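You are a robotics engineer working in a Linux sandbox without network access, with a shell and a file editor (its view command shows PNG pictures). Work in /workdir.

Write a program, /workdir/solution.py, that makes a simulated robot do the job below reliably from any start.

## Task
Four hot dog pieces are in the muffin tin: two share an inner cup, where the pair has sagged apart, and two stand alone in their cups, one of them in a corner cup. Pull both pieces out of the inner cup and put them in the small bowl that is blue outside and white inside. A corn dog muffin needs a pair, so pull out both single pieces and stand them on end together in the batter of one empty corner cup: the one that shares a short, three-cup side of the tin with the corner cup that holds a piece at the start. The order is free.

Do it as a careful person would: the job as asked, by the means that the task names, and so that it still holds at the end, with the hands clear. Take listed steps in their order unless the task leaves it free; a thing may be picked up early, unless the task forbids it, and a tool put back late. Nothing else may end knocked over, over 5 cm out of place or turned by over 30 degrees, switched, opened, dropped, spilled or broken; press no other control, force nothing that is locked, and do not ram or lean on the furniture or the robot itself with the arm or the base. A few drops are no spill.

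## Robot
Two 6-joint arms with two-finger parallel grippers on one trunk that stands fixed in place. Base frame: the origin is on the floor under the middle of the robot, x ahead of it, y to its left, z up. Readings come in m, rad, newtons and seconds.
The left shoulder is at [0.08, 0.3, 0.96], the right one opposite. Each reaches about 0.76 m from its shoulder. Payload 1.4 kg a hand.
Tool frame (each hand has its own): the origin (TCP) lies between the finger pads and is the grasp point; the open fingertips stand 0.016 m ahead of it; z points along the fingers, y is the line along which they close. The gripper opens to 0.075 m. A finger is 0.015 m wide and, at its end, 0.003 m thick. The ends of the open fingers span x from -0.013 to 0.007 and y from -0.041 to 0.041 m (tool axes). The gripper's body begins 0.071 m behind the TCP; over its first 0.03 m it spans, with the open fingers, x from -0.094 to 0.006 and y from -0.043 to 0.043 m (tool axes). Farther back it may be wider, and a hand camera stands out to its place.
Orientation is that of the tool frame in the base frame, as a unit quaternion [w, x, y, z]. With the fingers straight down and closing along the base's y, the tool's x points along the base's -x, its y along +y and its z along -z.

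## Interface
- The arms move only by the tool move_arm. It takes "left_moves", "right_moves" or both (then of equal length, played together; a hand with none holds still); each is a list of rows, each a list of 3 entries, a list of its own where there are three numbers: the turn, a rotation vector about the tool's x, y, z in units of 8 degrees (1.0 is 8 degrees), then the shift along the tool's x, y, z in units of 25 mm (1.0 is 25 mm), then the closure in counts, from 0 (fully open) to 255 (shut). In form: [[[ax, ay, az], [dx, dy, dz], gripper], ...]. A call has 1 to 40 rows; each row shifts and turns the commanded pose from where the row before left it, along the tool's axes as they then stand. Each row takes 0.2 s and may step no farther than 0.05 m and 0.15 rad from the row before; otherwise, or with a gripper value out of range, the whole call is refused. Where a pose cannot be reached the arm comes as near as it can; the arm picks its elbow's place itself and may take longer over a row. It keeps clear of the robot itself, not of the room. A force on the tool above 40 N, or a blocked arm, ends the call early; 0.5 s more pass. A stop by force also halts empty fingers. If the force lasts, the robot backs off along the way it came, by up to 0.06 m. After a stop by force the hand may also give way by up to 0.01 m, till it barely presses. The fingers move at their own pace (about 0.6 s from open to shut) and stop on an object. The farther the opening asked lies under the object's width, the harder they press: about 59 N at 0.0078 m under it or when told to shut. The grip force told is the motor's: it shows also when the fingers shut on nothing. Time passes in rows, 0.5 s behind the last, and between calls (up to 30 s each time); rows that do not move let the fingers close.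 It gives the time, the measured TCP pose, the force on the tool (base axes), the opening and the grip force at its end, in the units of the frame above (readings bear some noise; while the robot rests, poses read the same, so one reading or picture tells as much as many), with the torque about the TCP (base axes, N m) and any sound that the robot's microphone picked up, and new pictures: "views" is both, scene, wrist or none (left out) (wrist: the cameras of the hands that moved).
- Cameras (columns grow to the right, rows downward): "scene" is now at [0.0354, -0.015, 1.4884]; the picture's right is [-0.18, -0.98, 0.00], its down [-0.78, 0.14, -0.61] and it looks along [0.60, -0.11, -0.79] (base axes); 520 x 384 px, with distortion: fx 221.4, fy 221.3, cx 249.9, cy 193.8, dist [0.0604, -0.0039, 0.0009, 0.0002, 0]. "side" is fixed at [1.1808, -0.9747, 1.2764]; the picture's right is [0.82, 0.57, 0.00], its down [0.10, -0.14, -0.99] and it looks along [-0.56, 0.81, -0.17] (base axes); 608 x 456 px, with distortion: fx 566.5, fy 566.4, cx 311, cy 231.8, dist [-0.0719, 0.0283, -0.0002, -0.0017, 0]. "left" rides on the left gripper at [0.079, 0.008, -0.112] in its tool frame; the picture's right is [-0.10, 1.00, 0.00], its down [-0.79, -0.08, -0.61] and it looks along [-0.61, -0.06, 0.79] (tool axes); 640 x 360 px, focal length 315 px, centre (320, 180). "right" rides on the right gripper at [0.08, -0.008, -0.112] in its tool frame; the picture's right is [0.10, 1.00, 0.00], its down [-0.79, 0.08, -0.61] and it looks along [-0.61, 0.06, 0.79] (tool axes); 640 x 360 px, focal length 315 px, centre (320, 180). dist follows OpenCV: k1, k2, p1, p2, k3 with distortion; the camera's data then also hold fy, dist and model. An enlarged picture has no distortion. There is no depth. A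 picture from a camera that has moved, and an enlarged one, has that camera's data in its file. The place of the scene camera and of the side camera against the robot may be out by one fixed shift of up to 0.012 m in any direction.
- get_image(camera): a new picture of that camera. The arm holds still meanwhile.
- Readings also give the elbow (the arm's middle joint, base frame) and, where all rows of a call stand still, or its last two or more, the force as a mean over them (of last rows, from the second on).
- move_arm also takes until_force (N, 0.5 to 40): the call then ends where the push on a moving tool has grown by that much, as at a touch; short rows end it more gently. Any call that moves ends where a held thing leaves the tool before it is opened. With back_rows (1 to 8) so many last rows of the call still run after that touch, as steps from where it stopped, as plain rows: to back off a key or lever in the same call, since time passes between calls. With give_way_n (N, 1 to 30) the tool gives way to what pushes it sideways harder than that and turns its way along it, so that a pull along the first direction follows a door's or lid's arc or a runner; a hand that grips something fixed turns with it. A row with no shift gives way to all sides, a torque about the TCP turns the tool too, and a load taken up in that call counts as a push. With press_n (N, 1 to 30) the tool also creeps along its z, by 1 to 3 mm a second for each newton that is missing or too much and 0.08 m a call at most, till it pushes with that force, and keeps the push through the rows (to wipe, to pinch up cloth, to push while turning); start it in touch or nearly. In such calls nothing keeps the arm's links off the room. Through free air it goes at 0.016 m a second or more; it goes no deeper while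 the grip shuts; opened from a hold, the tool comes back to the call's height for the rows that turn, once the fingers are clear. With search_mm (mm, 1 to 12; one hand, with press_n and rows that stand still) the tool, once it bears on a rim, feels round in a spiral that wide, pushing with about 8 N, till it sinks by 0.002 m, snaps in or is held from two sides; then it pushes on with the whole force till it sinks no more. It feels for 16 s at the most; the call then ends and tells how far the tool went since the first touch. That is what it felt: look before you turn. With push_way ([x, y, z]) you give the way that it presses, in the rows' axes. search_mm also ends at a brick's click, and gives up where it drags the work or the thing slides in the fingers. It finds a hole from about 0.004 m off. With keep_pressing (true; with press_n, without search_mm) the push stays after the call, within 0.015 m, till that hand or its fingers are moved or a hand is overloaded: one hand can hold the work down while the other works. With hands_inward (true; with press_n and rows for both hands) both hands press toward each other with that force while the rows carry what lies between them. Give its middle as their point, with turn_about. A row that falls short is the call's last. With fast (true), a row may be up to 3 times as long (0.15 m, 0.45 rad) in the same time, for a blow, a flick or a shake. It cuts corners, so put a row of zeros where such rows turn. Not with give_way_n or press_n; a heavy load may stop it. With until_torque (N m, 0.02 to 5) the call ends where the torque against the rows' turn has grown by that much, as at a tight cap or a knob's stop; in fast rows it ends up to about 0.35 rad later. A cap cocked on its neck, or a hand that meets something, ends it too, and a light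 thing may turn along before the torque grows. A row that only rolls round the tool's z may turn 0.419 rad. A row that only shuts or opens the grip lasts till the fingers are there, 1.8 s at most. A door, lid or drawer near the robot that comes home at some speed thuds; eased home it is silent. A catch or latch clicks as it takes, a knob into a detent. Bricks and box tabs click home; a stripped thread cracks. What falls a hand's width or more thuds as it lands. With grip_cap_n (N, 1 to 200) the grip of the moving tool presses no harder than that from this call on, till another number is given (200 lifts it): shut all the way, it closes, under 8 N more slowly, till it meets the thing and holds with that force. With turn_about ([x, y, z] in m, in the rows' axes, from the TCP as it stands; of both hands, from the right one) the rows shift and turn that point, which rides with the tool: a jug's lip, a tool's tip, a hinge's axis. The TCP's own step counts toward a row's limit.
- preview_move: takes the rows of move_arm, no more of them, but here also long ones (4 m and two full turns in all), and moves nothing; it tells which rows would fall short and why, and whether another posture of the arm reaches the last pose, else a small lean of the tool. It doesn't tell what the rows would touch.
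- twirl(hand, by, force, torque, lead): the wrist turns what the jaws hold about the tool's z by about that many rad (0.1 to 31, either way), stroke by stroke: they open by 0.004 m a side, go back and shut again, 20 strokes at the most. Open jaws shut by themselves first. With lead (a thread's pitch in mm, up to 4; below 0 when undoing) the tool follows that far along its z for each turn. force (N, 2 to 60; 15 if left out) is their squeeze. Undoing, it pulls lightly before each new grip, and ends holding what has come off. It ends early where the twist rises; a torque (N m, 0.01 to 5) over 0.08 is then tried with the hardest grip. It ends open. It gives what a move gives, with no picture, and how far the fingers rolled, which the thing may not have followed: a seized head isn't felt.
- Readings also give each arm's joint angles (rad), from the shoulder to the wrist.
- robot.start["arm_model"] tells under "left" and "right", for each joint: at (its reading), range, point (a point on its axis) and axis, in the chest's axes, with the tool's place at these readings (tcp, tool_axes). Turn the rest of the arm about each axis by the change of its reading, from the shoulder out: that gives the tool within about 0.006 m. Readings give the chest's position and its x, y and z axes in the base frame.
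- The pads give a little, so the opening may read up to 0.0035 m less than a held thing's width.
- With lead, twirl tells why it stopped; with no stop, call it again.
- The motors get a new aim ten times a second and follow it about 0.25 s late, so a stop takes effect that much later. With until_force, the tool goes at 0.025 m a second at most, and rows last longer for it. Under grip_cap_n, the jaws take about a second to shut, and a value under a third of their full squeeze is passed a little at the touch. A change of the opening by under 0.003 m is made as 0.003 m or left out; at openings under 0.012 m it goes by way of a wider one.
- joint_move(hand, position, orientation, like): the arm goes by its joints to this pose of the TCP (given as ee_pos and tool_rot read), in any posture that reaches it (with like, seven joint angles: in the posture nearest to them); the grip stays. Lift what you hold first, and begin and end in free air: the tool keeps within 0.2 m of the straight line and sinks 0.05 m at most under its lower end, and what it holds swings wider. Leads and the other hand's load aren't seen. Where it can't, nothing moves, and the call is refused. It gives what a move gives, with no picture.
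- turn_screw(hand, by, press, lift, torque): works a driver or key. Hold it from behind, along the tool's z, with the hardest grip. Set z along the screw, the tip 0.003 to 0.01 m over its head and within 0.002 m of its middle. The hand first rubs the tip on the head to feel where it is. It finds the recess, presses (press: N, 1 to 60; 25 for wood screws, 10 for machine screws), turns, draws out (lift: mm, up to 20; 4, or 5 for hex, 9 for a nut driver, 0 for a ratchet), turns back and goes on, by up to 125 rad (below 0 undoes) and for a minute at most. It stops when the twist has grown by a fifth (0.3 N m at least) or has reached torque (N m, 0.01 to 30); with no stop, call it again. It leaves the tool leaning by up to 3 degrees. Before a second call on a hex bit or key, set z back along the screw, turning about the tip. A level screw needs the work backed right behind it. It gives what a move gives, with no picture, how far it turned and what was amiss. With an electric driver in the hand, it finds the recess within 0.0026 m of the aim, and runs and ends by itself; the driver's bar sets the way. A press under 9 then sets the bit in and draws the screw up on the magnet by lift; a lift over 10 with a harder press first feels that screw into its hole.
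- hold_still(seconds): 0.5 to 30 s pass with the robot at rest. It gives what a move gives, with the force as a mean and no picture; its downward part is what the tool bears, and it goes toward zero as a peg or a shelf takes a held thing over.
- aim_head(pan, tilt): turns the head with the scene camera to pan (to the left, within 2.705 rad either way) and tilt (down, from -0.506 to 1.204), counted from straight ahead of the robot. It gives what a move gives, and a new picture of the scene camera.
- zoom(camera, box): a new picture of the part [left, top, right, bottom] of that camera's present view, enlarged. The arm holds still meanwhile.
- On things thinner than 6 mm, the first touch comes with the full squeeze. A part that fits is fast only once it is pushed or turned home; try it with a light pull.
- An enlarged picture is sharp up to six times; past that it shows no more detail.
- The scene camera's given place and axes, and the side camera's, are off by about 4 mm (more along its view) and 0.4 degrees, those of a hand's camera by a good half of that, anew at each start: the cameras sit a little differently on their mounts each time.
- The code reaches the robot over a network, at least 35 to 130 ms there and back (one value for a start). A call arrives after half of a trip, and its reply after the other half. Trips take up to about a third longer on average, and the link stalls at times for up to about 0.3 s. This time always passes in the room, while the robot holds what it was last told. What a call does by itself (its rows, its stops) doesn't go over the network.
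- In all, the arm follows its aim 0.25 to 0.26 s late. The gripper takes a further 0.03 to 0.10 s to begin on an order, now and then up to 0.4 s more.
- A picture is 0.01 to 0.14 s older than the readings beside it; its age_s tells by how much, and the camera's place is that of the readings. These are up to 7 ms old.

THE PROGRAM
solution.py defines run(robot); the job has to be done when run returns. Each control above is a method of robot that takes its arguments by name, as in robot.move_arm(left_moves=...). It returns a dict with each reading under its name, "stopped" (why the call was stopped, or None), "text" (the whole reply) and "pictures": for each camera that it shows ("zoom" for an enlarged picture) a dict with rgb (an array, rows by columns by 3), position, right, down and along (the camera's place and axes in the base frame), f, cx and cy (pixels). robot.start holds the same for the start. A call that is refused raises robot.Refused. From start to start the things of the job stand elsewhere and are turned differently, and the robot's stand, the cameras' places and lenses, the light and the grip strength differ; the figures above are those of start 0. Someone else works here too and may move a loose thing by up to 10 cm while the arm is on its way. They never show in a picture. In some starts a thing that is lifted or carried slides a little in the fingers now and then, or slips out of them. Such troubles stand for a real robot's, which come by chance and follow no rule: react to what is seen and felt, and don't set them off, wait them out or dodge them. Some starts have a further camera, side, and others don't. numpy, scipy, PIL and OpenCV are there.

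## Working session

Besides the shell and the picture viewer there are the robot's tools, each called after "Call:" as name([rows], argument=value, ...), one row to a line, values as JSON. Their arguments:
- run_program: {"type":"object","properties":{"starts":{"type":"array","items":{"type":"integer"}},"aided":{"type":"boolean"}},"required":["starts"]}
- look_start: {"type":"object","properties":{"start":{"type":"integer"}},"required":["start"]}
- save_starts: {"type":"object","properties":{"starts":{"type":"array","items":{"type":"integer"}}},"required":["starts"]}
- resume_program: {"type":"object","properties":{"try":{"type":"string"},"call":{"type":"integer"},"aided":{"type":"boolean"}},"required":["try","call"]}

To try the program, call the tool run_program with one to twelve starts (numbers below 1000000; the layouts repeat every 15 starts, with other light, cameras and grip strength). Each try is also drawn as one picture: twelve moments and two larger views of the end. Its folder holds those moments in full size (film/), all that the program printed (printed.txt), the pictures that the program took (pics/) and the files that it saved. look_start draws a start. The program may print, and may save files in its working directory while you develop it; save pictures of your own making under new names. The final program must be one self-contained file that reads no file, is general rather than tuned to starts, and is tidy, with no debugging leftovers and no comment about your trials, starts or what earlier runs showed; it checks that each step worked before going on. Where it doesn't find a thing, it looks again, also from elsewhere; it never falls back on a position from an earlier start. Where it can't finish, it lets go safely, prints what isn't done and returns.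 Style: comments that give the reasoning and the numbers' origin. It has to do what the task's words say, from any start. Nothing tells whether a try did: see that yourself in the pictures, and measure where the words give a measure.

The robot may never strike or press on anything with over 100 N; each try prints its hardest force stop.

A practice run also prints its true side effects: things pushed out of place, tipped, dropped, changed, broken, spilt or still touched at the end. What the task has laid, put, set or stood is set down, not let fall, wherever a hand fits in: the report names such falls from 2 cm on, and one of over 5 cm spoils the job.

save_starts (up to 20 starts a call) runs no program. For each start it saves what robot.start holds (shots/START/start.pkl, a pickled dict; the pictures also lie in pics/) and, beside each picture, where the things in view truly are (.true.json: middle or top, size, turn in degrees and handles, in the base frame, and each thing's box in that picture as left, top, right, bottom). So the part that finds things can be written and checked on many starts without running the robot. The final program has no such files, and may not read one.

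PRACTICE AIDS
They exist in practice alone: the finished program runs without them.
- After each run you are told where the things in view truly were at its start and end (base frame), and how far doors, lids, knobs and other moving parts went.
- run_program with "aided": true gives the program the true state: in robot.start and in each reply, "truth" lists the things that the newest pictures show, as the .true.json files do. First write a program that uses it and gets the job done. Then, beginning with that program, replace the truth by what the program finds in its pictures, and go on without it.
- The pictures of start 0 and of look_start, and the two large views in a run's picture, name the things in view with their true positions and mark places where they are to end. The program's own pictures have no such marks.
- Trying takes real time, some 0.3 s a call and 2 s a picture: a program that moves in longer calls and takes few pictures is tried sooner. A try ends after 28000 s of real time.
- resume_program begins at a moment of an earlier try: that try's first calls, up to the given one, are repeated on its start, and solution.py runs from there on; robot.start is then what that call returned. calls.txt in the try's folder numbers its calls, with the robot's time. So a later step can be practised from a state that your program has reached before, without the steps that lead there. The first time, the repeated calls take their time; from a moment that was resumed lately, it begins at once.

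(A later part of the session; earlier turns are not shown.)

```bash
cd /workdir; python3 -c "
import json,pickle
for s in range(20):
    t=json.load(open(f'shots/{s}/pics/000_scene.true.json'))
    d=pickle.load(open(f'shots/{s}/start.pkl','rb'))
    print(s, list(d['pictures']), d['left_ee_pos'], d['right_ee_pos'], d['chest position'] if 'chest position' in d else '', d.get('head pan, tilt'))
    for o in (t if isinstance(t,list) else t.get('things',t)):
        print('   ',o)
"
```

```text
0 ['scene', 'right', 'left', 'side'] [0.3979, 0.2993, 0.8858] [0.3978, -0.3028, 0.8845] [-0.0002, -0.0001, 0.96] [-0.183, 0.915]
    {'name': 'hot dog piece', 'centre': [0.699, 0.159, 0.943], 'size': [0.02, 0.009, 0.058], 'yaw': 8.0, 'tilt': 6, 'foot_top_z': [0.913, 0.973], 'box': [166, 142, 170, 152]}
    {'name': 'cereal bowl', 'centre': [0.604, -0.172, 0.944], 'size': [0.15, 0.148, 0.068], 'yaw': -117.0, 'tilt': 0, 'foot_top_z': [0.91, 0.978], 'box': [242, 133, 285, 169]}
    {'name': 'hot dog piece', 'centre': [0.689, 0.123, 0.942], 'size': [0.02, 0.009, 0.049], 'yaw': 174.0, 'tilt': 45, 'foot_top_z': [0.92, 0.963], 'box': [175, 144, 182, 153]}
    {'name': 'hot dog piece', 'centre': [0.618, 0.249, 0.941], 'size': [0.02, 0.009, 0.055], 'yaw': 0.0, 'tilt': 5, 'foot_top_z': [0.913, 0.968], 'box': [135, 161, 142, 171]}
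    {'name': 'near row first muffin cup', 'top': [0.609, 0.063, 0.912], 'size': [0.048, 0.048], 'yaw': 0.0}
    {'name': 'hot dog piece', 'centre': [0.702, 0.251, 0.945], 'size': [0.02, 0.009, 0.063], 'yaw': -14.0, 'tilt': 10, 'foot_top_z': [0.913, 0.978], 'box': [136, 144, 145, 154]}
    {'name': 'muffin tin', 'centre': [0.735, 0.15, 0.925], 'size': [0.344, 0.275, 0.031], 'yaw': 0.0, 'tilt': 0, 'foot_top_z': [0.91, 0.941], 'handles': [[0.568, 0.15, 0.937], [0.902, 0.15, 0.937]], 'box': [126, 113, 212, 182]}
1 ['scene', 'right', 'left', 'side'] [0.3032, 0.2999, 1.0327] [0.2365, -0.4627, 1.0348] [0.0001, -0.0001, 0.9599] [-0.093, 0.695]
    {'name': 'hot dog piece', 'centre': [0.562, 0.159, 0.943], 'size': [0.02, 0.009, 0.058], 'yaw': 8.0, 'tilt': 6, 'foot_top_z': [0.913, 0.973], 'box': [186, 218, 190, 227]}
    {'name': 'cereal bowl', 'centre': [0.518, -0.202, 0.944], 'size': [0.15, 0.148, 0.068], 'yaw': -136.0, 'tilt': 0, 'foot_top_z': [0.91, 0.978], 'box': [268, 205, 311, 241]}
    {'name': 'hot dog piece', 'centre': [0.552, 0.123, 0.942], 'size': [0.02, 0.009, 0.049], 'yaw': 174.0, 'tilt': 45, 'foot_top_z': [0.92, 0.963], 'box': [195, 221, 203, 228]}
    {'name': 'hot dog piece', 'centre': [0.481, 0.249, 0.941], 'size': [0.02, 0.009, 0.055], 'yaw': 0.0, 'tilt': 5, 'foot_top_z': [0.913, 0.968], 'box': [153, 239, 160, 248]}
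    {'name': 'near row first muffin cup', 'top': [0.472, 0.063, 0.912], 'size': [0.048, 0.048], 'yaw': 0.0}
    {'name': 'hot dog piece', 'centre': [0.565, 0.251, 0.945], 'size': [0.02, 0.009, 0.063], 'yaw': -14.0, 'tilt': 10, 'foot_top_z': [0.913, 0.978], 'box': [158, 218, 166, 228]}
    {'name': 'muffin tin', 'centre': [0.598, 0.15, 0.925], 'size': [0.344, 0.275, 0.031], 'yaw': 0.0, 'tilt': 0, 'foot_top_z': [0.91, 0.941], 'handles': [[0.431, 0.15, 0.937], [0.765, 0.15, 0.937]], 'box': [142, 188, 229, 261]}
2 ['scene', 'right', 'left', 'side'] [0.3988, 0.3006, 0.8853] [0.3969, -0.2976, 0.8843] [0.0002, 0.0001, 0.96] [-0.094, 0.773]
    {'name': 'hot dog piece', 'centre': [0.684, 0.142, 0.943], 'size': [0.02, 0.009, 0.058], 'yaw': 8.0, 'tilt': 6, 'foot_top_z': [0.913, 0.973], 'box': [187, 180, 191, 190]}
    {'name': 'cereal bowl', 'centre': [0.624, -0.147, 0.944], 'size': [0.15, 0.148, 0.068], 'yaw': -143.0, 'tilt': 0, 'foot_top_z': [0.91, 0.978], 'box': [253, 170, 299, 207]}
    {'name': 'hot dog piece', 'centre': [0.674, 0.106, 0.942], 'size': [0.02, 0.009, 0.049], 'yaw': 174.0, 'tilt': 45, 'foot_top_z': [0.92, 0.963], 'box': [196, 183, 204, 191]}
    {'name': 'hot dog piece', 'centre': [0.603, 0.232, 0.941], 'size': [0.02, 0.009, 0.055], 'yaw': 0.0, 'tilt': 5, 'foot_top_z': [0.913, 0.968], 'box': [154, 199, 161, 209]}
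    {'name': 'near row first muffin cup', 'top': [0.594, 0.046, 0.912], 'size': [0.048, 0.048], 'yaw': 0.0}
    {'name': 'hot dog piece', 'centre': [0.687, 0.234, 0.945], 'size': [0.02, 0.009, 0.063], 'yaw': -14.0, 'tilt': 10, 'foot_top_z': [0.913, 0.978], 'box': [158, 180, 166, 191]}
    {'name': 'muffin tin', 'centre': [0.72, 0.133, 0.925], 'size': [0.344, 0.275, 0.031], 'yaw': 0.0, 'tilt': 0, 'foot_top_z': [0.91, 0.941], 'handles': [[0.553, 0.133, 0.937], [0.887, 0.133, 0.937]], 'box': [145, 152, 233, 221]}
3 ['scene', 'right', 'left', 'side'] [0.3064, 0.3026, 1.032] [0.2354, -0.4602, 1.0341] [-0.0, -0.0001, 0.9599] [-0.108, 0.853]
    {'name': 'hot dog piece', 'centre': [0.588, 0.059, 0.943], 'size': [0.02, 0.009, 0.058], 'yaw': 8.0, 'tilt': 6, 'foot_top_z': [0.913, 0.973], 'box': [208, 172, 212, 183]}
    {'name': 'cereal bowl', 'centre': [0.464, -0.208, 0.944], 'size': [0.15, 0.148, 0.068], 'yaw': -2.0, 'tilt': 0, 'foot_top_z': [0.91, 0.978], 'box': [282, 176, 339, 223]}
    {'name': 'hot dog piece', 'centre': [0.578, 0.023, 0.942], 'size': [0.02, 0.009, 0.049], 'yaw': 174.0, 'tilt': 45, 'foot_top_z': [0.92, 0.963], 'box': [219, 176, 228, 185]}
    {'name': 'hot dog piece', 'centre': [0.507, 0.149, 0.941], 'size': [0.02, 0.009, 0.055], 'yaw': 0.0, 'tilt': 5, 'foot_top_z': [0.913, 0.968], 'box': [175, 196, 181, 207]}
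    {'name': 'near row first muffin cup', 'top': [0.498, -0.037, 0.912], 'size': [0.048, 0.048], 'yaw': 0.0}
    {'name': 'hot dog piece', 'centre': [0.591, 0.151, 0.945], 'size': [0.02, 0.009, 0.063], 'yaw': -14.0, 'tilt': 10, 'foot_top_z': [0.913, 0.978], 'box': [176, 174, 184, 186]}
    {'name': 'muffin tin', 'centre': [0.624, 0.05, 0.925], 'size': [0.344, 0.275, 0.031], 'yaw': 0.0, 'tilt': 0, 'foot_top_z': [0.91, 0.941], 'handles': [[0.457, 0.05, 0.937], [0.791, 0.05, 0.937]], 'box': [164, 138, 263, 221]}
4 ['scene', 'right', 'left', 'side'] [0.3979, 0.2997, 0.8851] [0.3063, -0.3002, 0.8841] [0.0001, 0.0001, 0.9601] [-0.161, 0.738]
    {'name': 'hot dog piece', 'centre': [0.583, 0.059, 0.943], 'size': [0.02, 0.009, 0.058], 'yaw': 8.0, 'tilt': 6, 'foot_top_z': [0.913, 0.973], 'box': [192, 211, 196, 222]}
    {'name': 'cereal bowl', 'centre': [0.556, -0.256, 0.944], 'size': [0.15, 0.148, 0.068], 'yaw': 30.0, 'tilt': 0, 'foot_top_z': [0.91, 0.978], 'box': [275, 187, 327, 229]}
    {'name': 'hot dog piece', 'centre': [0.573, 0.023, 0.942], 'size': [0.02, 0.009, 0.049], 'yaw': 174.0, 'tilt': 45, 'foot_top_z': [0.92, 0.963], 'box': [202, 214, 212, 223]}
    {'name': 'hot dog piece', 'centre': [0.502, 0.149, 0.941], 'size': [0.02, 0.009, 0.055], 'yaw': 0.0, 'tilt': 5, 'foot_top_z': [0.913, 0.968], 'box': [155, 237, 162, 249]}
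    {'name': 'near row first muffin cup', 'top': [0.493, -0.037, 0.912], 'size': [0.048, 0.048], 'yaw': 0.0}
    {'name': 'hot dog piece', 'centre': [0.586, 0.151, 0.945], 'size': [0.02, 0.009, 0.063], 'yaw': -14.0, 'tilt': 10, 'foot_top_z': [0.913, 0.978], 'box': [157, 213, 166, 225]}
    {'name': 'muffin tin', 'centre': [0.619, 0.05, 0.925], 'size': [0.344, 0.275, 0.031], 'yaw': 0.0, 'tilt': 0, 'foot_top_z': [0.91, 0.941], 'handles': [[0.452, 0.05, 0.937], [0.786, 0.05, 0.937]], 'box': [143, 174, 248, 265]}
5 ['scene', 'right', 'left', 'side'] [0.3993, 0.2993, 0.8861] [0.3978, -0.3024, 0.8847] [0.0, -0.0001, 0.96] [0.126, 0.873]
    {'name': 'hot dog piece', 'centre': [0.634, 0.102, 0.943], 'size': [0.02, 0.009, 0.058], 'yaw': 8.0, 'tilt': 6, 'foot_top_z': [0.913, 0.973]}
    {'name': 'cereal bowl', 'centre': [0.594, -0.211, 0.944], 'size': [0.15, 0.148, 0.068], 'yaw': -52.0, 'tilt': 0, 'foot_top_z': [0.91, 0.978], 'box': [308, 162, 350, 195]}
    {'name': 'hot dog piece', 'centre': [0.624, 0.066, 0.942], 'size': [0.02, 0.009, 0.049], 'yaw': 174.0, 'tilt': 45, 'foot_top_z': [0.92, 0.963], 'box': [253, 167, 260, 173]}
    {'name': 'hot dog piece', 'centre': [0.553, 0.192, 0.941], 'size': [0.02, 0.009, 0.055], 'yaw': 0.0, 'tilt': 5, 'foot_top_z': [0.913, 0.968], 'box': [221, 174, 224, 183]}
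    {'name': 'near row first muffin cup', 'top': [0.544, 0.006, 0.912], 'size': [0.048, 0.048], 'yaw': 0.0}
    {'name': 'hot dog piece', 'centre': [0.637, 0.194, 0.945], 'size': [0.02, 0.009, 0.063], 'yaw': -14.0, 'tilt': 10, 'foot_top_z': [0.913, 0.978], 'box': [224, 160, 229, 168]}
    {'name': 'muffin tin', 'centre': [0.67, 0.093, 0.925], 'size': [0.344, 0.275, 0.031], 'yaw': 0.0, 'tilt': 0, 'foot_top_z': [0.91, 0.941], 'handles': [[0.503, 0.093, 0.937], [0.837, 0.093, 0.937]], 'box': [212, 139, 283, 197]}
6 ['scene', 'right', 'left', 'side'] [0.3068, 0.2993, 0.8849] [0.3977, -0.2997, 0.8844] [-0.0001, 0.0, 0.96] [0.065, 0.841]
    {'name': 'hot dog piece', 'centre': [0.589, 0.109, 0.943], 'size': [0.02, 0.009, 0.058], 'yaw': 8.0, 'tilt': 6, 'foot_top_z': [0.913, 0.973], 'box': [231, 173, 234, 182]}
    {'name': 'cereal bowl', 'centre': [0.655, -0.218, 0.944], 'size': [0.15, 0.148, 0.068], 'yaw': 15.0, 'tilt': 0, 'foot_top_z': [0.91, 0.978], 'box': [306, 149, 353, 184]}
    {'name': 'hot dog piece', 'centre': [0.579, 0.073, 0.942], 'size': [0.02, 0.009, 0.049], 'yaw': 174.0, 'tilt': 45, 'foot_top_z': [0.92, 0.963], 'box': [239, 177, 248, 184]}
    {'name': 'hot dog piece', 'centre': [0.508, 0.199, 0.941], 'size': [0.02, 0.009, 0.055], 'yaw': 0.0, 'tilt': 5, 'foot_top_z': [0.913, 0.968], 'box': [199, 189, 204, 199]}
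    {'name': 'near row first muffin cup', 'top': [0.499, 0.013, 0.912], 'size': [0.048, 0.048], 'yaw': 0.0}
    {'name': 'hot dog piece', 'centre': [0.592, 0.201, 0.945], 'size': [0.02, 0.009, 0.063], 'yaw': -14.0, 'tilt': 10, 'foot_top_z': [0.913, 0.978], 'box': [203, 170, 209, 181]}
    {'name': 'muffin tin', 'centre': [0.625, 0.1, 0.925], 'size': [0.344, 0.275, 0.031], 'yaw': 0.0, 'tilt': 0, 'foot_top_z': [0.91, 0.941], 'handles': [[0.458, 0.1, 0.937], [0.792, 0.1, 0.937]], 'box': [189, 143, 275, 214]}
7 ['scene', 'right', 'left', 'side'] [0.3936, 0.3, 0.8879] [0.397, -0.3005, 0.8842] [0.0001, -0.0, 0.96] [0.11, 0.681]
    {'name': 'hot dog piece', 'centre': [0.684, 0.198, 0.943], 'size': [0.02, 0.009, 0.058], 'yaw': 8.0, 'tilt': 6, 'foot_top_z': [0.913, 0.973], 'box': [220, 195, 223, 204]}
    {'name': 'cereal bowl', 'centre': [0.676, -0.149, 0.944], 'size': [0.15, 0.148, 0.068], 'yaw': -35.0, 'tilt': 0, 'foot_top_z': [0.91, 0.978], 'box': [297, 189, 341, 222]}
    {'name': 'hot dog piece', 'centre': [0.674, 0.162, 0.942], 'size': [0.02, 0.009, 0.049], 'yaw': 174.0, 'tilt': 45, 'foot_top_z': [0.92, 0.963], 'box': [227, 199, 235, 206]}
    {'name': 'hot dog piece', 'centre': [0.603, 0.288, 0.941], 'size': [0.02, 0.009, 0.055], 'yaw': 0.0, 'tilt': 5, 'foot_top_z': [0.913, 0.968], 'box': [189, 208, 194, 217]}
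    {'name': 'near row first muffin cup', 'top': [0.594, 0.102, 0.912], 'size': [0.048, 0.048], 'yaw': 0.0}
    {'name': 'hot dog piece', 'centre': [0.687, 0.29, 0.945], 'size': [0.02, 0.009, 0.063], 'yaw': -14.0, 'tilt': 10, 'foot_top_z': [0.913, 0.978], 'box': [195, 191, 201, 202]}
    {'name': 'muffin tin', 'centre': [0.72, 0.189, 0.925], 'size': [0.344, 0.275, 0.031], 'yaw': 0.0, 'tilt': 0, 'foot_top_z': [0.91, 0.941], 'handles': [[0.553, 0.189, 0.937], [0.887, 0.189, 0.937]], 'box': [179, 170, 263, 233]}
8 ['scene', 'right', 'left', 'side'] [0.3982, 0.3027, 0.8847] [0.3965, -0.3005, 0.8843] [-0.0001, -0.0001, 0.9601] [0.047, 0.937]
    {'name': 'hot dog piece', 'centre': [0.634, 0.09, 0.943], 'size': [0.02, 0.009, 0.058], 'yaw': 8.0, 'tilt': 6, 'foot_top_z': [0.913, 0.973], 'box': [236, 144, 238, 154]}
    {'name': 'cereal bowl', 'centre': [0.591, -0.232, 0.944], 'size': [0.15, 0.148, 0.068], 'yaw': 3.0, 'tilt': 0, 'foot_top_z': [0.91, 0.978], 'box': [301, 140, 343, 173]}
    {'name': 'hot dog piece', 'centre': [0.624, 0.054, 0.942], 'size': [0.02, 0.009, 0.049], 'yaw': 174.0, 'tilt': 45, 'foot_top_z': [0.92, 0.963], 'box': [242, 148, 250, 155]}
    {'name': 'hot dog piece', 'centre': [0.553, 0.18, 0.941], 'size': [0.02, 0.009, 0.055], 'yaw': 0.0, 'tilt': 5, 'foot_top_z': [0.913, 0.968], 'box': [210, 158, 213, 167]}
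    {'name': 'near row first muffin cup', 'top': [0.544, -0.006, 0.912], 'size': [0.048, 0.048], 'yaw': 0.0}
    {'name': 'hot dog piece', 'centre': [0.637, 0.182, 0.945], 'size': [0.02, 0.009, 0.063], 'yaw': -14.0, 'tilt': 10, 'foot_top_z': [0.913, 0.978], 'box': [212, 143, 217, 152]}
    {'name': 'muffin tin', 'centre': [0.67, 0.081, 0.925], 'size': [0.344, 0.275, 0.031], 'yaw': 0.0, 'tilt': 0, 'foot_top_z': [0.91, 0.941], 'handles': [[0.503, 0.081, 0.937], [0.837, 0.081, 0.937]], 'box': [201, 120, 273, 178]}
9 ['scene', 'right', 'left', 'side'] [0.3979, 0.2994, 0.8848] [0.3981, -0.2978, 0.8759] [0.0, -0.0, 0.96] [-0.079, 0.878]
    {'name': 'hot dog piece', 'centre': [0.634, 0.052, 0.943], 'size': [0.02, 0.009, 0.058], 'yaw': 8.0, 'tilt': 6, 'foot_top_z': [0.913, 0.973], 'box': [218, 159, 221, 168]}
    {'name': 'cereal bowl', 'centre': [0.568, -0.251, 0.944], 'size': [0.15, 0.148, 0.068], 'yaw': -22.0, 'tilt': 0, 'foot_top_z': [0.91, 0.978], 'box': [284, 151, 327, 187]}
    {'name': 'hot dog piece', 'centre': [0.624, 0.016, 0.942], 'size': [0.02, 0.009, 0.049], 'yaw': 174.0, 'tilt': 45, 'foot_top_z': [0.92, 0.963], 'box': [226, 162, 234, 170]}
    {'name': 'hot dog piece', 'centre': [0.553, 0.142, 0.941], 'size': [0.02, 0.009, 0.055], 'yaw': 0.0, 'tilt': 5, 'foot_top_z': [0.913, 0.968], 'box': [190, 177, 195, 186]}
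    {'name': 'near row first muffin cup', 'top': [0.544, -0.044, 0.912], 'size': [0.048, 0.048], 'yaw': 0.0}
    {'name': 'hot dog piece', 'centre': [0.637, 0.144, 0.945], 'size': [0.02, 0.009, 0.063], 'yaw': -14.0, 'tilt': 10, 'foot_top_z': [0.913, 0.978], 'box': [191, 159, 197, 169]}
    {'name': 'muffin tin', 'centre': [0.67, 0.043, 0.925], 'size': [0.344, 0.275, 0.031], 'yaw': 0.0, 'tilt': 0, 'foot_top_z': [0.91, 0.941], 'handles': [[0.503, 0.043, 0.937], [0.837, 0.043, 0.937]], 'box': [181, 132, 262, 197]}
10 ['scene', 'right', 'left', 'side'] [0.3975, 0.2991, 0.8854] [0.3068, -0.3, 0.8847] [0.0002, -0.0001, 0.96] [-0.534, 0.63]
    {'name': 'hot dog piece', 'centre': [0.634, -0.047, 0.943], 'size': [0.02, 0.009, 0.058], 'yaw': 8.0, 'tilt': 6, 'foot_top_z': [0.913, 0.973], 'box': [163, 231, 168, 241]}
    {'name': 'cereal bowl', 'centre': [0.536, -0.358, 0.944], 'size': [0.15, 0.148, 0.068], 'yaw': -176.0, 'tilt': 0, 'foot_top_z': [0.91, 0.978], 'box': [232, 205, 269, 235]}
    {'name': 'hot dog piece', 'centre': [0.624, -0.083, 0.942], 'size': [0.02, 0.009, 0.049], 'yaw': 174.0, 'tilt': 45, 'foot_top_z': [0.92, 0.963], 'box': [173, 230, 180, 239]}
    {'name': 'hot dog piece', 'centre': [0.553, 0.043, 0.941], 'size': [0.02, 0.009, 0.055], 'yaw': 0.0, 'tilt': 5, 'foot_top_z': [0.913, 0.968], 'box': [137, 259, 143, 270]}
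    {'name': 'near row first muffin cup', 'top': [0.544, -0.143, 0.912], 'size': [0.048, 0.048], 'yaw': 0.0}
    {'name': 'hot dog piece', 'centre': [0.637, 0.045, 0.945], 'size': [0.02, 0.009, 0.063], 'yaw': -14.0, 'tilt': 10, 'foot_top_z': [0.913, 0.978], 'box': [132, 241, 140, 252]}
    {'name': 'muffin tin', 'centre': [0.67, -0.056, 0.925], 'size': [0.344, 0.275, 0.031], 'yaw': 0.0, 'tilt': 0, 'foot_top_z': [0.91, 0.941], 'handles': [[0.503, -0.056, 0.937], [0.837, -0.056, 0.937]], 'box': [120, 200, 214, 284]}
11 ['scene', 'right', 'left', 'side'] [0.3986, 0.2975, 0.8856] [0.3991, -0.3014, 0.8844] [0.0, -0.0001, 0.96] [0.126, 0.618]
    {'name': 'hot dog piece', 'centre': [0.634, 0.157, 0.943], 'size': [0.02, 0.009, 0.058], 'yaw': 8.0, 'tilt': 6, 'foot_top_z': [0.913, 0.973], 'box': [226, 220, 229, 229]}
    {'name': 'cereal bowl', 'centre': [0.599, -0.207, 0.944], 'size': [0.15, 0.148, 0.068], 'yaw': -166.0, 'tilt': 0, 'foot_top_z': [0.91, 0.978], 'box': [315, 220, 367, 261]}
    {'name': 'hot dog piece', 'centre': [0.624, 0.121, 0.942], 'size': [0.02, 0.009, 0.049], 'yaw': 174.0, 'tilt': 45, 'foot_top_z': [0.92, 0.963], 'box': [233, 225, 242, 232]}
    {'name': 'hot dog piece', 'centre': [0.553, 0.247, 0.941], 'size': [0.02, 0.009, 0.055], 'yaw': 0.0, 'tilt': 5, 'foot_top_z': [0.913, 0.968], 'box': [192, 235, 198, 245]}
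    {'name': 'near row first muffin cup', 'top': [0.544, 0.061, 0.912], 'size': [0.048, 0.048], 'yaw': 0.0}
    {'name': 'hot dog piece', 'centre': [0.637, 0.249, 0.945], 'size': [0.02, 0.009, 0.063], 'yaw': -14.0, 'tilt': 10, 'foot_top_z': [0.913, 0.978], 'box': [198, 216, 206, 227]}
    {'name': 'muffin tin', 'centre': [0.67, 0.148, 0.925], 'size': [0.344, 0.275, 0.031], 'yaw': 0.0, 'tilt': 0, 'foot_top_z': [0.91, 0.941], 'handles': [[0.503, 0.148, 0.937], [0.837, 0.148, 0.937]], 'box': [181, 191, 272, 264]}
12 ['scene', 'right', 'left', 'side'] [0.3964, 0.3004, 0.8855] [0.3956, -0.2975, 0.8843] [0.0001, -0.0, 0.9601] [-0.251, 0.726]
    {'name': 'hot dog piece', 'centre': [0.634, -0.088, 0.943], 'size': [0.02, 0.009, 0.058], 'yaw': 8.0, 'tilt': 6, 'foot_top_z': [0.913, 0.973], 'box': [227, 196, 230, 206]}
    {'name': 'cereal bowl', 'centre': [0.627, -0.399, 0.944], 'size': [0.15, 0.148, 0.068], 'yaw': 121.0, 'tilt': 0, 'foot_top_z': [0.91, 0.978], 'box': [287, 173, 322, 188]}
    {'name': 'hot dog piece', 'centre': [0.624, -0.124, 0.942], 'size': [0.02, 0.009, 0.049], 'yaw': 174.0, 'tilt': 45, 'foot_top_z': [0.92, 0.963], 'box': [235, 198, 243, 206]}
    {'name': 'hot dog piece', 'centre': [0.553, 0.002, 0.941], 'size': [0.02, 0.009, 0.055], 'yaw': 0.0, 'tilt': 5, 'foot_top_z': [0.913, 0.968], 'box': [204, 217, 208, 227]}
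    {'name': 'near row first muffin cup', 'top': [0.544, -0.184, 0.912], 'size': [0.048, 0.048], 'yaw': 0.0}
    {'name': 'hot dog piece', 'centre': [0.637, 0.004, 0.945], 'size': [0.02, 0.009, 0.063], 'yaw': -14.0, 'tilt': 10, 'foot_top_z': [0.913, 0.978], 'box': [201, 200, 206, 209]}
    {'name': 'muffin tin', 'centre': [0.67, -0.097, 0.925], 'size': [0.344, 0.275, 0.031], 'yaw': 0.0, 'tilt': 0, 'foot_top_z': [0.91, 0.941], 'handles': [[0.503, -0.097, 0.937], [0.837, -0.097, 0.937]], 'box': [192, 170, 274, 238]}
13 ['scene', 'right', 'left', 'side'] [0.3063, 0.3004, 1.033] [0.2368, -0.4628, 1.0346] [-0.0, -0.0001, 0.9599] [-0.227, 0.81]
    {'name': 'hot dog piece', 'centre': [0.637, 0.159, 0.943], 'size': [0.02, 0.009, 0.058], 'yaw': 8.0, 'tilt': 6, 'foot_top_z': [0.913, 0.973], 'box': [171, 185, 175, 193]}
    {'name': 'cereal bowl', 'centre': [0.538, -0.195, 0.944], 'size': [0.15, 0.148, 0.068], 'yaw': 176.0, 'tilt': 0, 'foot_top_z': [0.91, 0.978], 'box': [244, 175, 283, 205]}
    {'name': 'hot dog piece', 'centre': [0.627, 0.123, 0.942], 'size': [0.02, 0.009, 0.049], 'yaw': 174.0, 'tilt': 45, 'foot_top_z': [0.92, 0.963], 'box': [180, 187, 186, 194]}
    {'name': 'hot dog piece', 'centre': [0.556, 0.249, 0.941], 'size': [0.02, 0.009, 0.055], 'yaw': 0.0, 'tilt': 5, 'foot_top_z': [0.913, 0.968], 'box': [143, 204, 149, 213]}
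    {'name': 'near row first muffin cup', 'top': [0.547, 0.063, 0.912], 'size': [0.048, 0.048], 'yaw': 0.0}
    {'name': 'hot dog piece', 'centre': [0.64, 0.251, 0.945], 'size': [0.02, 0.009, 0.063], 'yaw': -14.0, 'tilt': 10, 'foot_top_z': [0.913, 0.978], 'box': [145, 188, 153, 197]}
    {'name': 'muffin tin', 'centre': [0.673, 0.15, 0.925], 'size': [0.344, 0.275, 0.031], 'yaw': 0.0, 'tilt': 0, 'foot_top_z': [0.91, 0.941], 'handles': [[0.506, 0.15, 0.937], [0.84, 0.15, 0.937]], 'box': [135, 158, 212, 224]}
14 ['scene', 'right', 'left', 'side'] [0.3063, 0.302, 0.8857] [0.398, -0.3005, 0.8845] [-0.0001, 0.0002, 0.9601] [-0.065, 0.723]
    {'name': 'hot dog piece', 'centre': [0.586, 0.109, 0.943], 'size': [0.02, 0.009, 0.058], 'yaw': 8.0, 'tilt': 6, 'foot_top_z': [0.913, 0.973], 'box': [203, 207, 207, 218]}
    {'name': 'cereal bowl', 'centre': [0.616, -0.196, 0.944], 'size': [0.15, 0.148, 0.068], 'yaw': -3.0, 'tilt': 0, 'foot_top_z': [0.91, 0.978], 'box': [273, 183, 317, 217]}
    {'name': 'hot dog piece', 'centre': [0.576, 0.073, 0.942], 'size': [0.02, 0.009, 0.049], 'yaw': 174.0, 'tilt': 45, 'foot_top_z': [0.92, 0.963], 'box': [212, 210, 221, 219]}
    {'name': 'hot dog piece', 'centre': [0.505, 0.199, 0.941], 'size': [0.02, 0.009, 0.055], 'yaw': 0.0, 'tilt': 5, 'foot_top_z': [0.913, 0.968], 'box': [170, 228, 176, 238]}
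    {'name': 'near row first muffin cup', 'top': [0.496, 0.013, 0.912], 'size': [0.048, 0.048], 'yaw': 0.0}
    {'name': 'hot dog piece', 'centre': [0.589, 0.201, 0.945], 'size': [0.02, 0.009, 0.063], 'yaw': -14.0, 'tilt': 10, 'foot_top_z': [0.913, 0.978], 'box': [174, 207, 181, 218]}
    {'name': 'muffin tin', 'centre': [0.622, 0.1, 0.925], 'size': [0.344, 0.275, 0.031], 'yaw': 0.0, 'tilt': 0, 'foot_top_z': [0.91, 0.941], 'handles': [[0.455, 0.1, 0.937], [0.789, 0.1, 0.937]], 'box': [159, 176, 251, 252]}
15 ['scene', 'right', 'left', 'side'] [0.398, 0.2993, 0.8855] [0.3977, -0.3021, 0.8843] [0.0002, -0.0001, 0.9601] [0.145, 0.677]
    {'name': 'hot dog piece', 'centre': [0.699, 0.159, 0.943], 'size': [0.02, 0.009, 0.058], 'yaw': 8.0, 'tilt': 6, 'foot_top_z': [0.913, 0.973], 'box': [236, 193, 239, 202]}
    {'name': 'cereal bowl', 'centre': [0.604, -0.172, 0.944], 'size': [0.15, 0.148, 0.068], 'yaw': -117.0, 'tilt': 0, 'foot_top_z': [0.91, 0.978], 'box': [310, 204, 360, 243]}
    {'name': 'hot dog piece', 'centre': [0.689, 0.123, 0.942], 'size': [0.02, 0.009, 0.049], 'yaw': 174.0, 'tilt': 45, 'foot_top_z': [0.92, 0.963], 'box': [243, 198, 251, 205]}
    {'name': 'hot dog piece', 'centre': [0.618, 0.249, 0.941], 'size': [0.02, 0.009, 0.055], 'yaw': 0.0, 'tilt': 5, 'foot_top_z': [0.913, 0.968], 'box': [205, 206, 210, 214]}
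    {'name': 'near row first muffin cup', 'top': [0.609, 0.063, 0.912], 'size': [0.048, 0.048], 'yaw': 0.0}
    {'name': 'hot dog piece', 'centre': [0.702, 0.251, 0.945], 'size': [0.02, 0.009, 0.063], 'yaw': -14.0, 'tilt': 10, 'foot_top_z': [0.913, 0.978], 'box': [210, 189, 217, 199]}
    {'name': 'muffin tin', 'centre': [0.735, 0.15, 0.925], 'size': [0.344, 0.275, 0.031], 'yaw': 0.0, 'tilt': 0, 'foot_top_z': [0.91, 0.941], 'handles': [[0.568, 0.15, 0.937], [0.902, 0.15, 0.937]], 'box': [195, 169, 278, 232]}
16 ['scene', 'right', 'left', 'side'] [0.3031, 0.3003, 1.0325] [0.2371, -0.4621, 1.0344] [-0.0, -0.0001, 0.9602] [-0.073, 0.805]
    {'name': 'hot dog piece', 'centre': [0.562, 0.159, 0.943], 'size': [0.02, 0.009, 0.058], 'yaw': 8.0, 'tilt': 6, 'foot_top_z': [0.913, 0.973], 'box': [180, 194, 185, 205]}
    {'name': 'cereal bowl', 'centre': [0.518, -0.202, 0.944], 'size': [0.15, 0.148, 0.068], 'yaw': -136.0, 'tilt': 0, 'foot_top_z': [0.91, 0.978], 'box': [283, 179, 338, 224]}
    {'name': 'hot dog piece', 'centre': [0.552, 0.123, 0.942], 'size': [0.02, 0.009, 0.049], 'yaw': 174.0, 'tilt': 45, 'foot_top_z': [0.92, 0.963], 'box': [191, 198, 200, 207]}
    {'name': 'hot dog piece', 'centre': [0.481, 0.249, 0.941], 'size': [0.02, 0.009, 0.055], 'yaw': 0.0, 'tilt': 5, 'foot_top_z': [0.913, 0.968], 'box': [140, 218, 149, 229]}
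    {'name': 'near row first muffin cup', 'top': [0.472, 0.063, 0.912], 'size': [0.048, 0.048], 'yaw': 0.0}
    {'name': 'hot dog piece', 'centre': [0.565, 0.251, 0.945], 'size': [0.02, 0.009, 0.063], 'yaw': -14.0, 'tilt': 10, 'foot_top_z': [0.913, 0.978], 'box': [145, 194, 155, 206]}
    {'name': 'muffin tin', 'centre': [0.598, 0.15, 0.925], 'size': [0.344, 0.275, 0.031], 'yaw': 0.0, 'tilt': 0, 'foot_top_z': [0.91, 0.941], 'handles': [[0.431, 0.15, 0.937], [0.765, 0.15, 0.937]], 'box': [129, 157, 234, 246]}
17 ['scene', 'right', 'left', 'side'] [0.3993, 0.2996, 0.8851] [0.3968, -0.299, 0.8843] [-0.0, -0.0002, 0.9601] [-0.047, 0.887]
    {'name': 'hot dog piece', 'centre': [0.684, 0.142, 0.943], 'size': [0.02, 0.009, 0.058], 'yaw': 8.0, 'tilt': 6, 'foot_top_z': [0.913, 0.973], 'box': [193, 143, 197, 154]}
    {'name': 'cereal bowl', 'centre': [0.624, -0.147, 0.944], 'size': [0.15, 0.148, 0.068], 'yaw': -143.0, 'tilt': 0, 'foot_top_z': [0.91, 0.978], 'box': [264, 135, 316, 176]}
    {'name': 'hot dog piece', 'centre': [0.674, 0.106, 0.942], 'size': [0.02, 0.009, 0.049], 'yaw': 174.0, 'tilt': 45, 'foot_top_z': [0.92, 0.963], 'box': [203, 147, 211, 156]}
    {'name': 'hot dog piece', 'centre': [0.603, 0.232, 0.941], 'size': [0.02, 0.009, 0.055], 'yaw': 0.0, 'tilt': 5, 'foot_top_z': [0.913, 0.968], 'box': [158, 163, 165, 173]}
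    {'name': 'near row first muffin cup', 'top': [0.594, 0.046, 0.912], 'size': [0.048, 0.048], 'yaw': 0.0}
    {'name': 'hot dog piece', 'centre': [0.687, 0.234, 0.945], 'size': [0.02, 0.009, 0.063], 'yaw': -14.0, 'tilt': 10, 'foot_top_z': [0.913, 0.978], 'box': [162, 142, 170, 155]}
    {'name': 'muffin tin', 'centre': [0.72, 0.133, 0.925], 'size': [0.344, 0.275, 0.031], 'yaw': 0.0, 'tilt': 0, 'foot_top_z': [0.91, 0.941], 'handles': [[0.553, 0.133, 0.937], [0.887, 0.133, 0.937]], 'box': [147, 113, 242, 185]}
18 ['scene', 'right', 'left', 'side'] [0.3063, 0.2997, 1.0323] [0.2349, -0.4606, 1.034] [0.0, -0.0001, 0.96] [-0.257, 1.016]
    {'name': 'hot dog piece', 'centre': [0.588, 0.059, 0.943], 'size': [0.02, 0.009, 0.058], 'yaw': 8.0, 'tilt': 6, 'foot_top_z': [0.913, 0.973], 'box': [174, 133, 179, 145]}
    {'name': 'cereal bowl', 'centre': [0.464, -0.208, 0.944], 'size': [0.15, 0.148, 0.068], 'yaw': -2.0, 'tilt': 0, 'foot_top_z': [0.91, 0.978], 'box': [248, 126, 301, 172]}
    {'name': 'hot dog piece', 'centre': [0.578, 0.023, 0.942], 'size': [0.02, 0.009, 0.049], 'yaw': 174.0, 'tilt': 45, 'foot_top_z': [0.92, 0.963], 'box': [185, 135, 194, 146]}
    {'name': 'hot dog piece', 'centre': [0.507, 0.149, 0.941], 'size': [0.02, 0.009, 0.055], 'yaw': 0.0, 'tilt': 5, 'foot_top_z': [0.913, 0.968], 'box': [142, 160, 150, 172]}
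    {'name': 'near row first muffin cup', 'top': [0.498, -0.037, 0.912], 'size': [0.048, 0.048], 'yaw': 0.0}
    {'name': 'hot dog piece', 'centre': [0.591, 0.151, 0.945], 'size': [0.02, 0.009, 0.063], 'yaw': -14.0, 'tilt': 10, 'foot_top_z': [0.913, 0.978], 'box': [139, 137, 149, 150]}
    {'name': 'muffin tin', 'centre': [0.624, 0.05, 0.925], 'size': [0.344, 0.275, 0.031], 'yaw': 0.0, 'tilt': 0, 'foot_top_z': [0.91, 0.941], 'handles': [[0.457, 0.05, 0.937], [0.791, 0.05, 0.937]], 'box': [131, 93, 231, 186]}
19 ['scene', 'right', 'left', 'side'] [0.3977, 0.2996, 0.8852] [0.3062, -0.3003, 0.8839] [0.0001, -0.0001, 0.9599] [-0.183, 0.803]
    {'name': 'hot dog piece', 'centre': [0.583, 0.059, 0.943], 'size': [0.02, 0.009, 0.058], 'yaw': 8.0, 'tilt': 6, 'foot_top_z': [0.913, 0.973], 'box': [197, 189, 201, 199]}
    {'name': 'cereal bowl', 'centre': [0.556, -0.256, 0.944], 'size': [0.15, 0.148, 0.068], 'yaw': 30.0, 'tilt': 0, 'foot_top_z': [0.91, 0.978], 'box': [275, 165, 324, 203]}
    {'name': 'hot dog piece', 'centre': [0.573, 0.023, 0.942], 'size': [0.02, 0.009, 0.049], 'yaw': 174.0, 'tilt': 45, 'foot_top_z': [0.92, 0.963], 'box': [206, 191, 215, 201]}
    {'name': 'hot dog piece', 'centre': [0.502, 0.149, 0.941], 'size': [0.02, 0.009, 0.055], 'yaw': 0.0, 'tilt': 5, 'foot_top_z': [0.913, 0.968], 'box': [164, 214, 171, 224]}
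    {'name': 'near row first muffin cup', 'top': [0.493, -0.037, 0.912], 'size': [0.048, 0.048], 'yaw': 0.0}
    {'name': 'hot dog piece', 'centre': [0.586, 0.151, 0.945], 'size': [0.02, 0.009, 0.063], 'yaw': -14.0, 'tilt': 10, 'foot_top_z': [0.913, 0.978], 'box': [164, 191, 172, 203]}
    {'name': 'muffin tin', 'centre': [0.619, 0.05, 0.925], 'size': [0.344, 0.275, 0.031], 'yaw': 0.0, 'tilt': 0, 'foot_top_z': [0.91, 0.941], 'handles': [[0.452, 0.05, 0.937], [0.786, 0.05, 0.937]], 'box': [153, 154, 250, 238]}
```

```bash
cd /workdir; mkdir -p my; python3 -c "
import pickle,cv2,numpy as np
ims=[]
for s in range(15):
    d=pickle.load(open(f'shots/{s}/start.pkl','rb'))
    im=d['pictures']['scene']['rgb'].copy()
    im=cv2.resize(im,(520,384))
    cv2.putText(im,str(s),(5,25),0,0.9,(255,0,0),2)
    ims.append(im)
    p=d['pictures']['scene']; print(s,p['rgb'].shape,p['position'],p['f'],p['dist'],p['model'])
g=np.vstack([np.hstack(ims[i*3:i*3+3]) for i in range(3)])
cv2.imwrite('my/a.png',g[...,::-1])
g=np.vstack([np.hstack(ims[i*3:i*3+3]) for i in range(3,5)])
cv2.imwrite('my/b.png',g[...,::-1])
"
```

```text
0 (384, 520, 3) [ 0.0354 -0.015   1.4884] 221.4 [ 0.0604 -0.0039  0.0009  0.0002  0.    ] radial
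1 (384, 520, 3) [ 0.0488 -0.0088  1.5081] 200.7 [ 0.0604 -0.0039  0.0009  0.0002  0.    ] radial
2 (384, 520, 3) [ 0.045  -0.0086  1.5009] 240.2 [ 0.0604 -0.0039  0.0009  0.0002  0.    ] radial
3 (384, 520, 3) [ 0.0403 -0.0093  1.4936] 254.8 [ 0.0604 -0.0039  0.0009  0.0002  0.    ] radial
4 (384, 520, 3) [ 0.0459 -0.0149  1.504 ] 253.2 [ 0.0604 -0.0039  0.0009  0.0002  0.    ] radial
5 (384, 520, 3) [0.0389 0.0108 1.492 ] 192.5 [ 0.0604 -0.0039  0.0009  0.0002  0.    ] radial
6 (384, 520, 3) [0.0413 0.0057 1.4947] 225.0 [ 0.0604 -0.0039  0.0009  0.0002  0.    ] radial
7 (384, 520, 3) [0.0494 0.0106 1.5095] 230.7 [ 0.0604 -0.0039  0.0009  0.0002  0.    ] radial
8 (384, 520, 3) [0.0352 0.0039 1.4866] 194.1 [ 0.0604 -0.0039  0.0009  0.0002  0.    ] radial
9 (384, 520, 3) [ 0.0389 -0.0067  1.4915] 215.5 [ 0.0604 -0.0039  0.0009  0.0002  0.    ] radial
10 (384, 520, 3) [ 0.0386 -0.0499  1.5144] 199.7 [ 0.0604 -0.0039  0.0009  0.0002  0.    ] radial
11 (384, 520, 3) [0.0519 0.0124 1.5156] 233.4 [ 0.0604 -0.0039  0.0009  0.0002  0.    ] radial
12 (384, 520, 3) [ 0.0449 -0.0234  1.5052] 214.1 [ 0.0604 -0.0039  0.0009  0.0002  0.    ] radial
13 (384, 520, 3) [ 0.041  -0.0201  1.4974] 186.7 [ 0.0604 -0.0039  0.0009  0.0002  0.    ] radial
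14 (384, 520, 3) [ 0.0477 -0.0061  1.5054] 228.6 [ 0.0604 -0.0039  0.0009  0.0002  0.    ] radial
```

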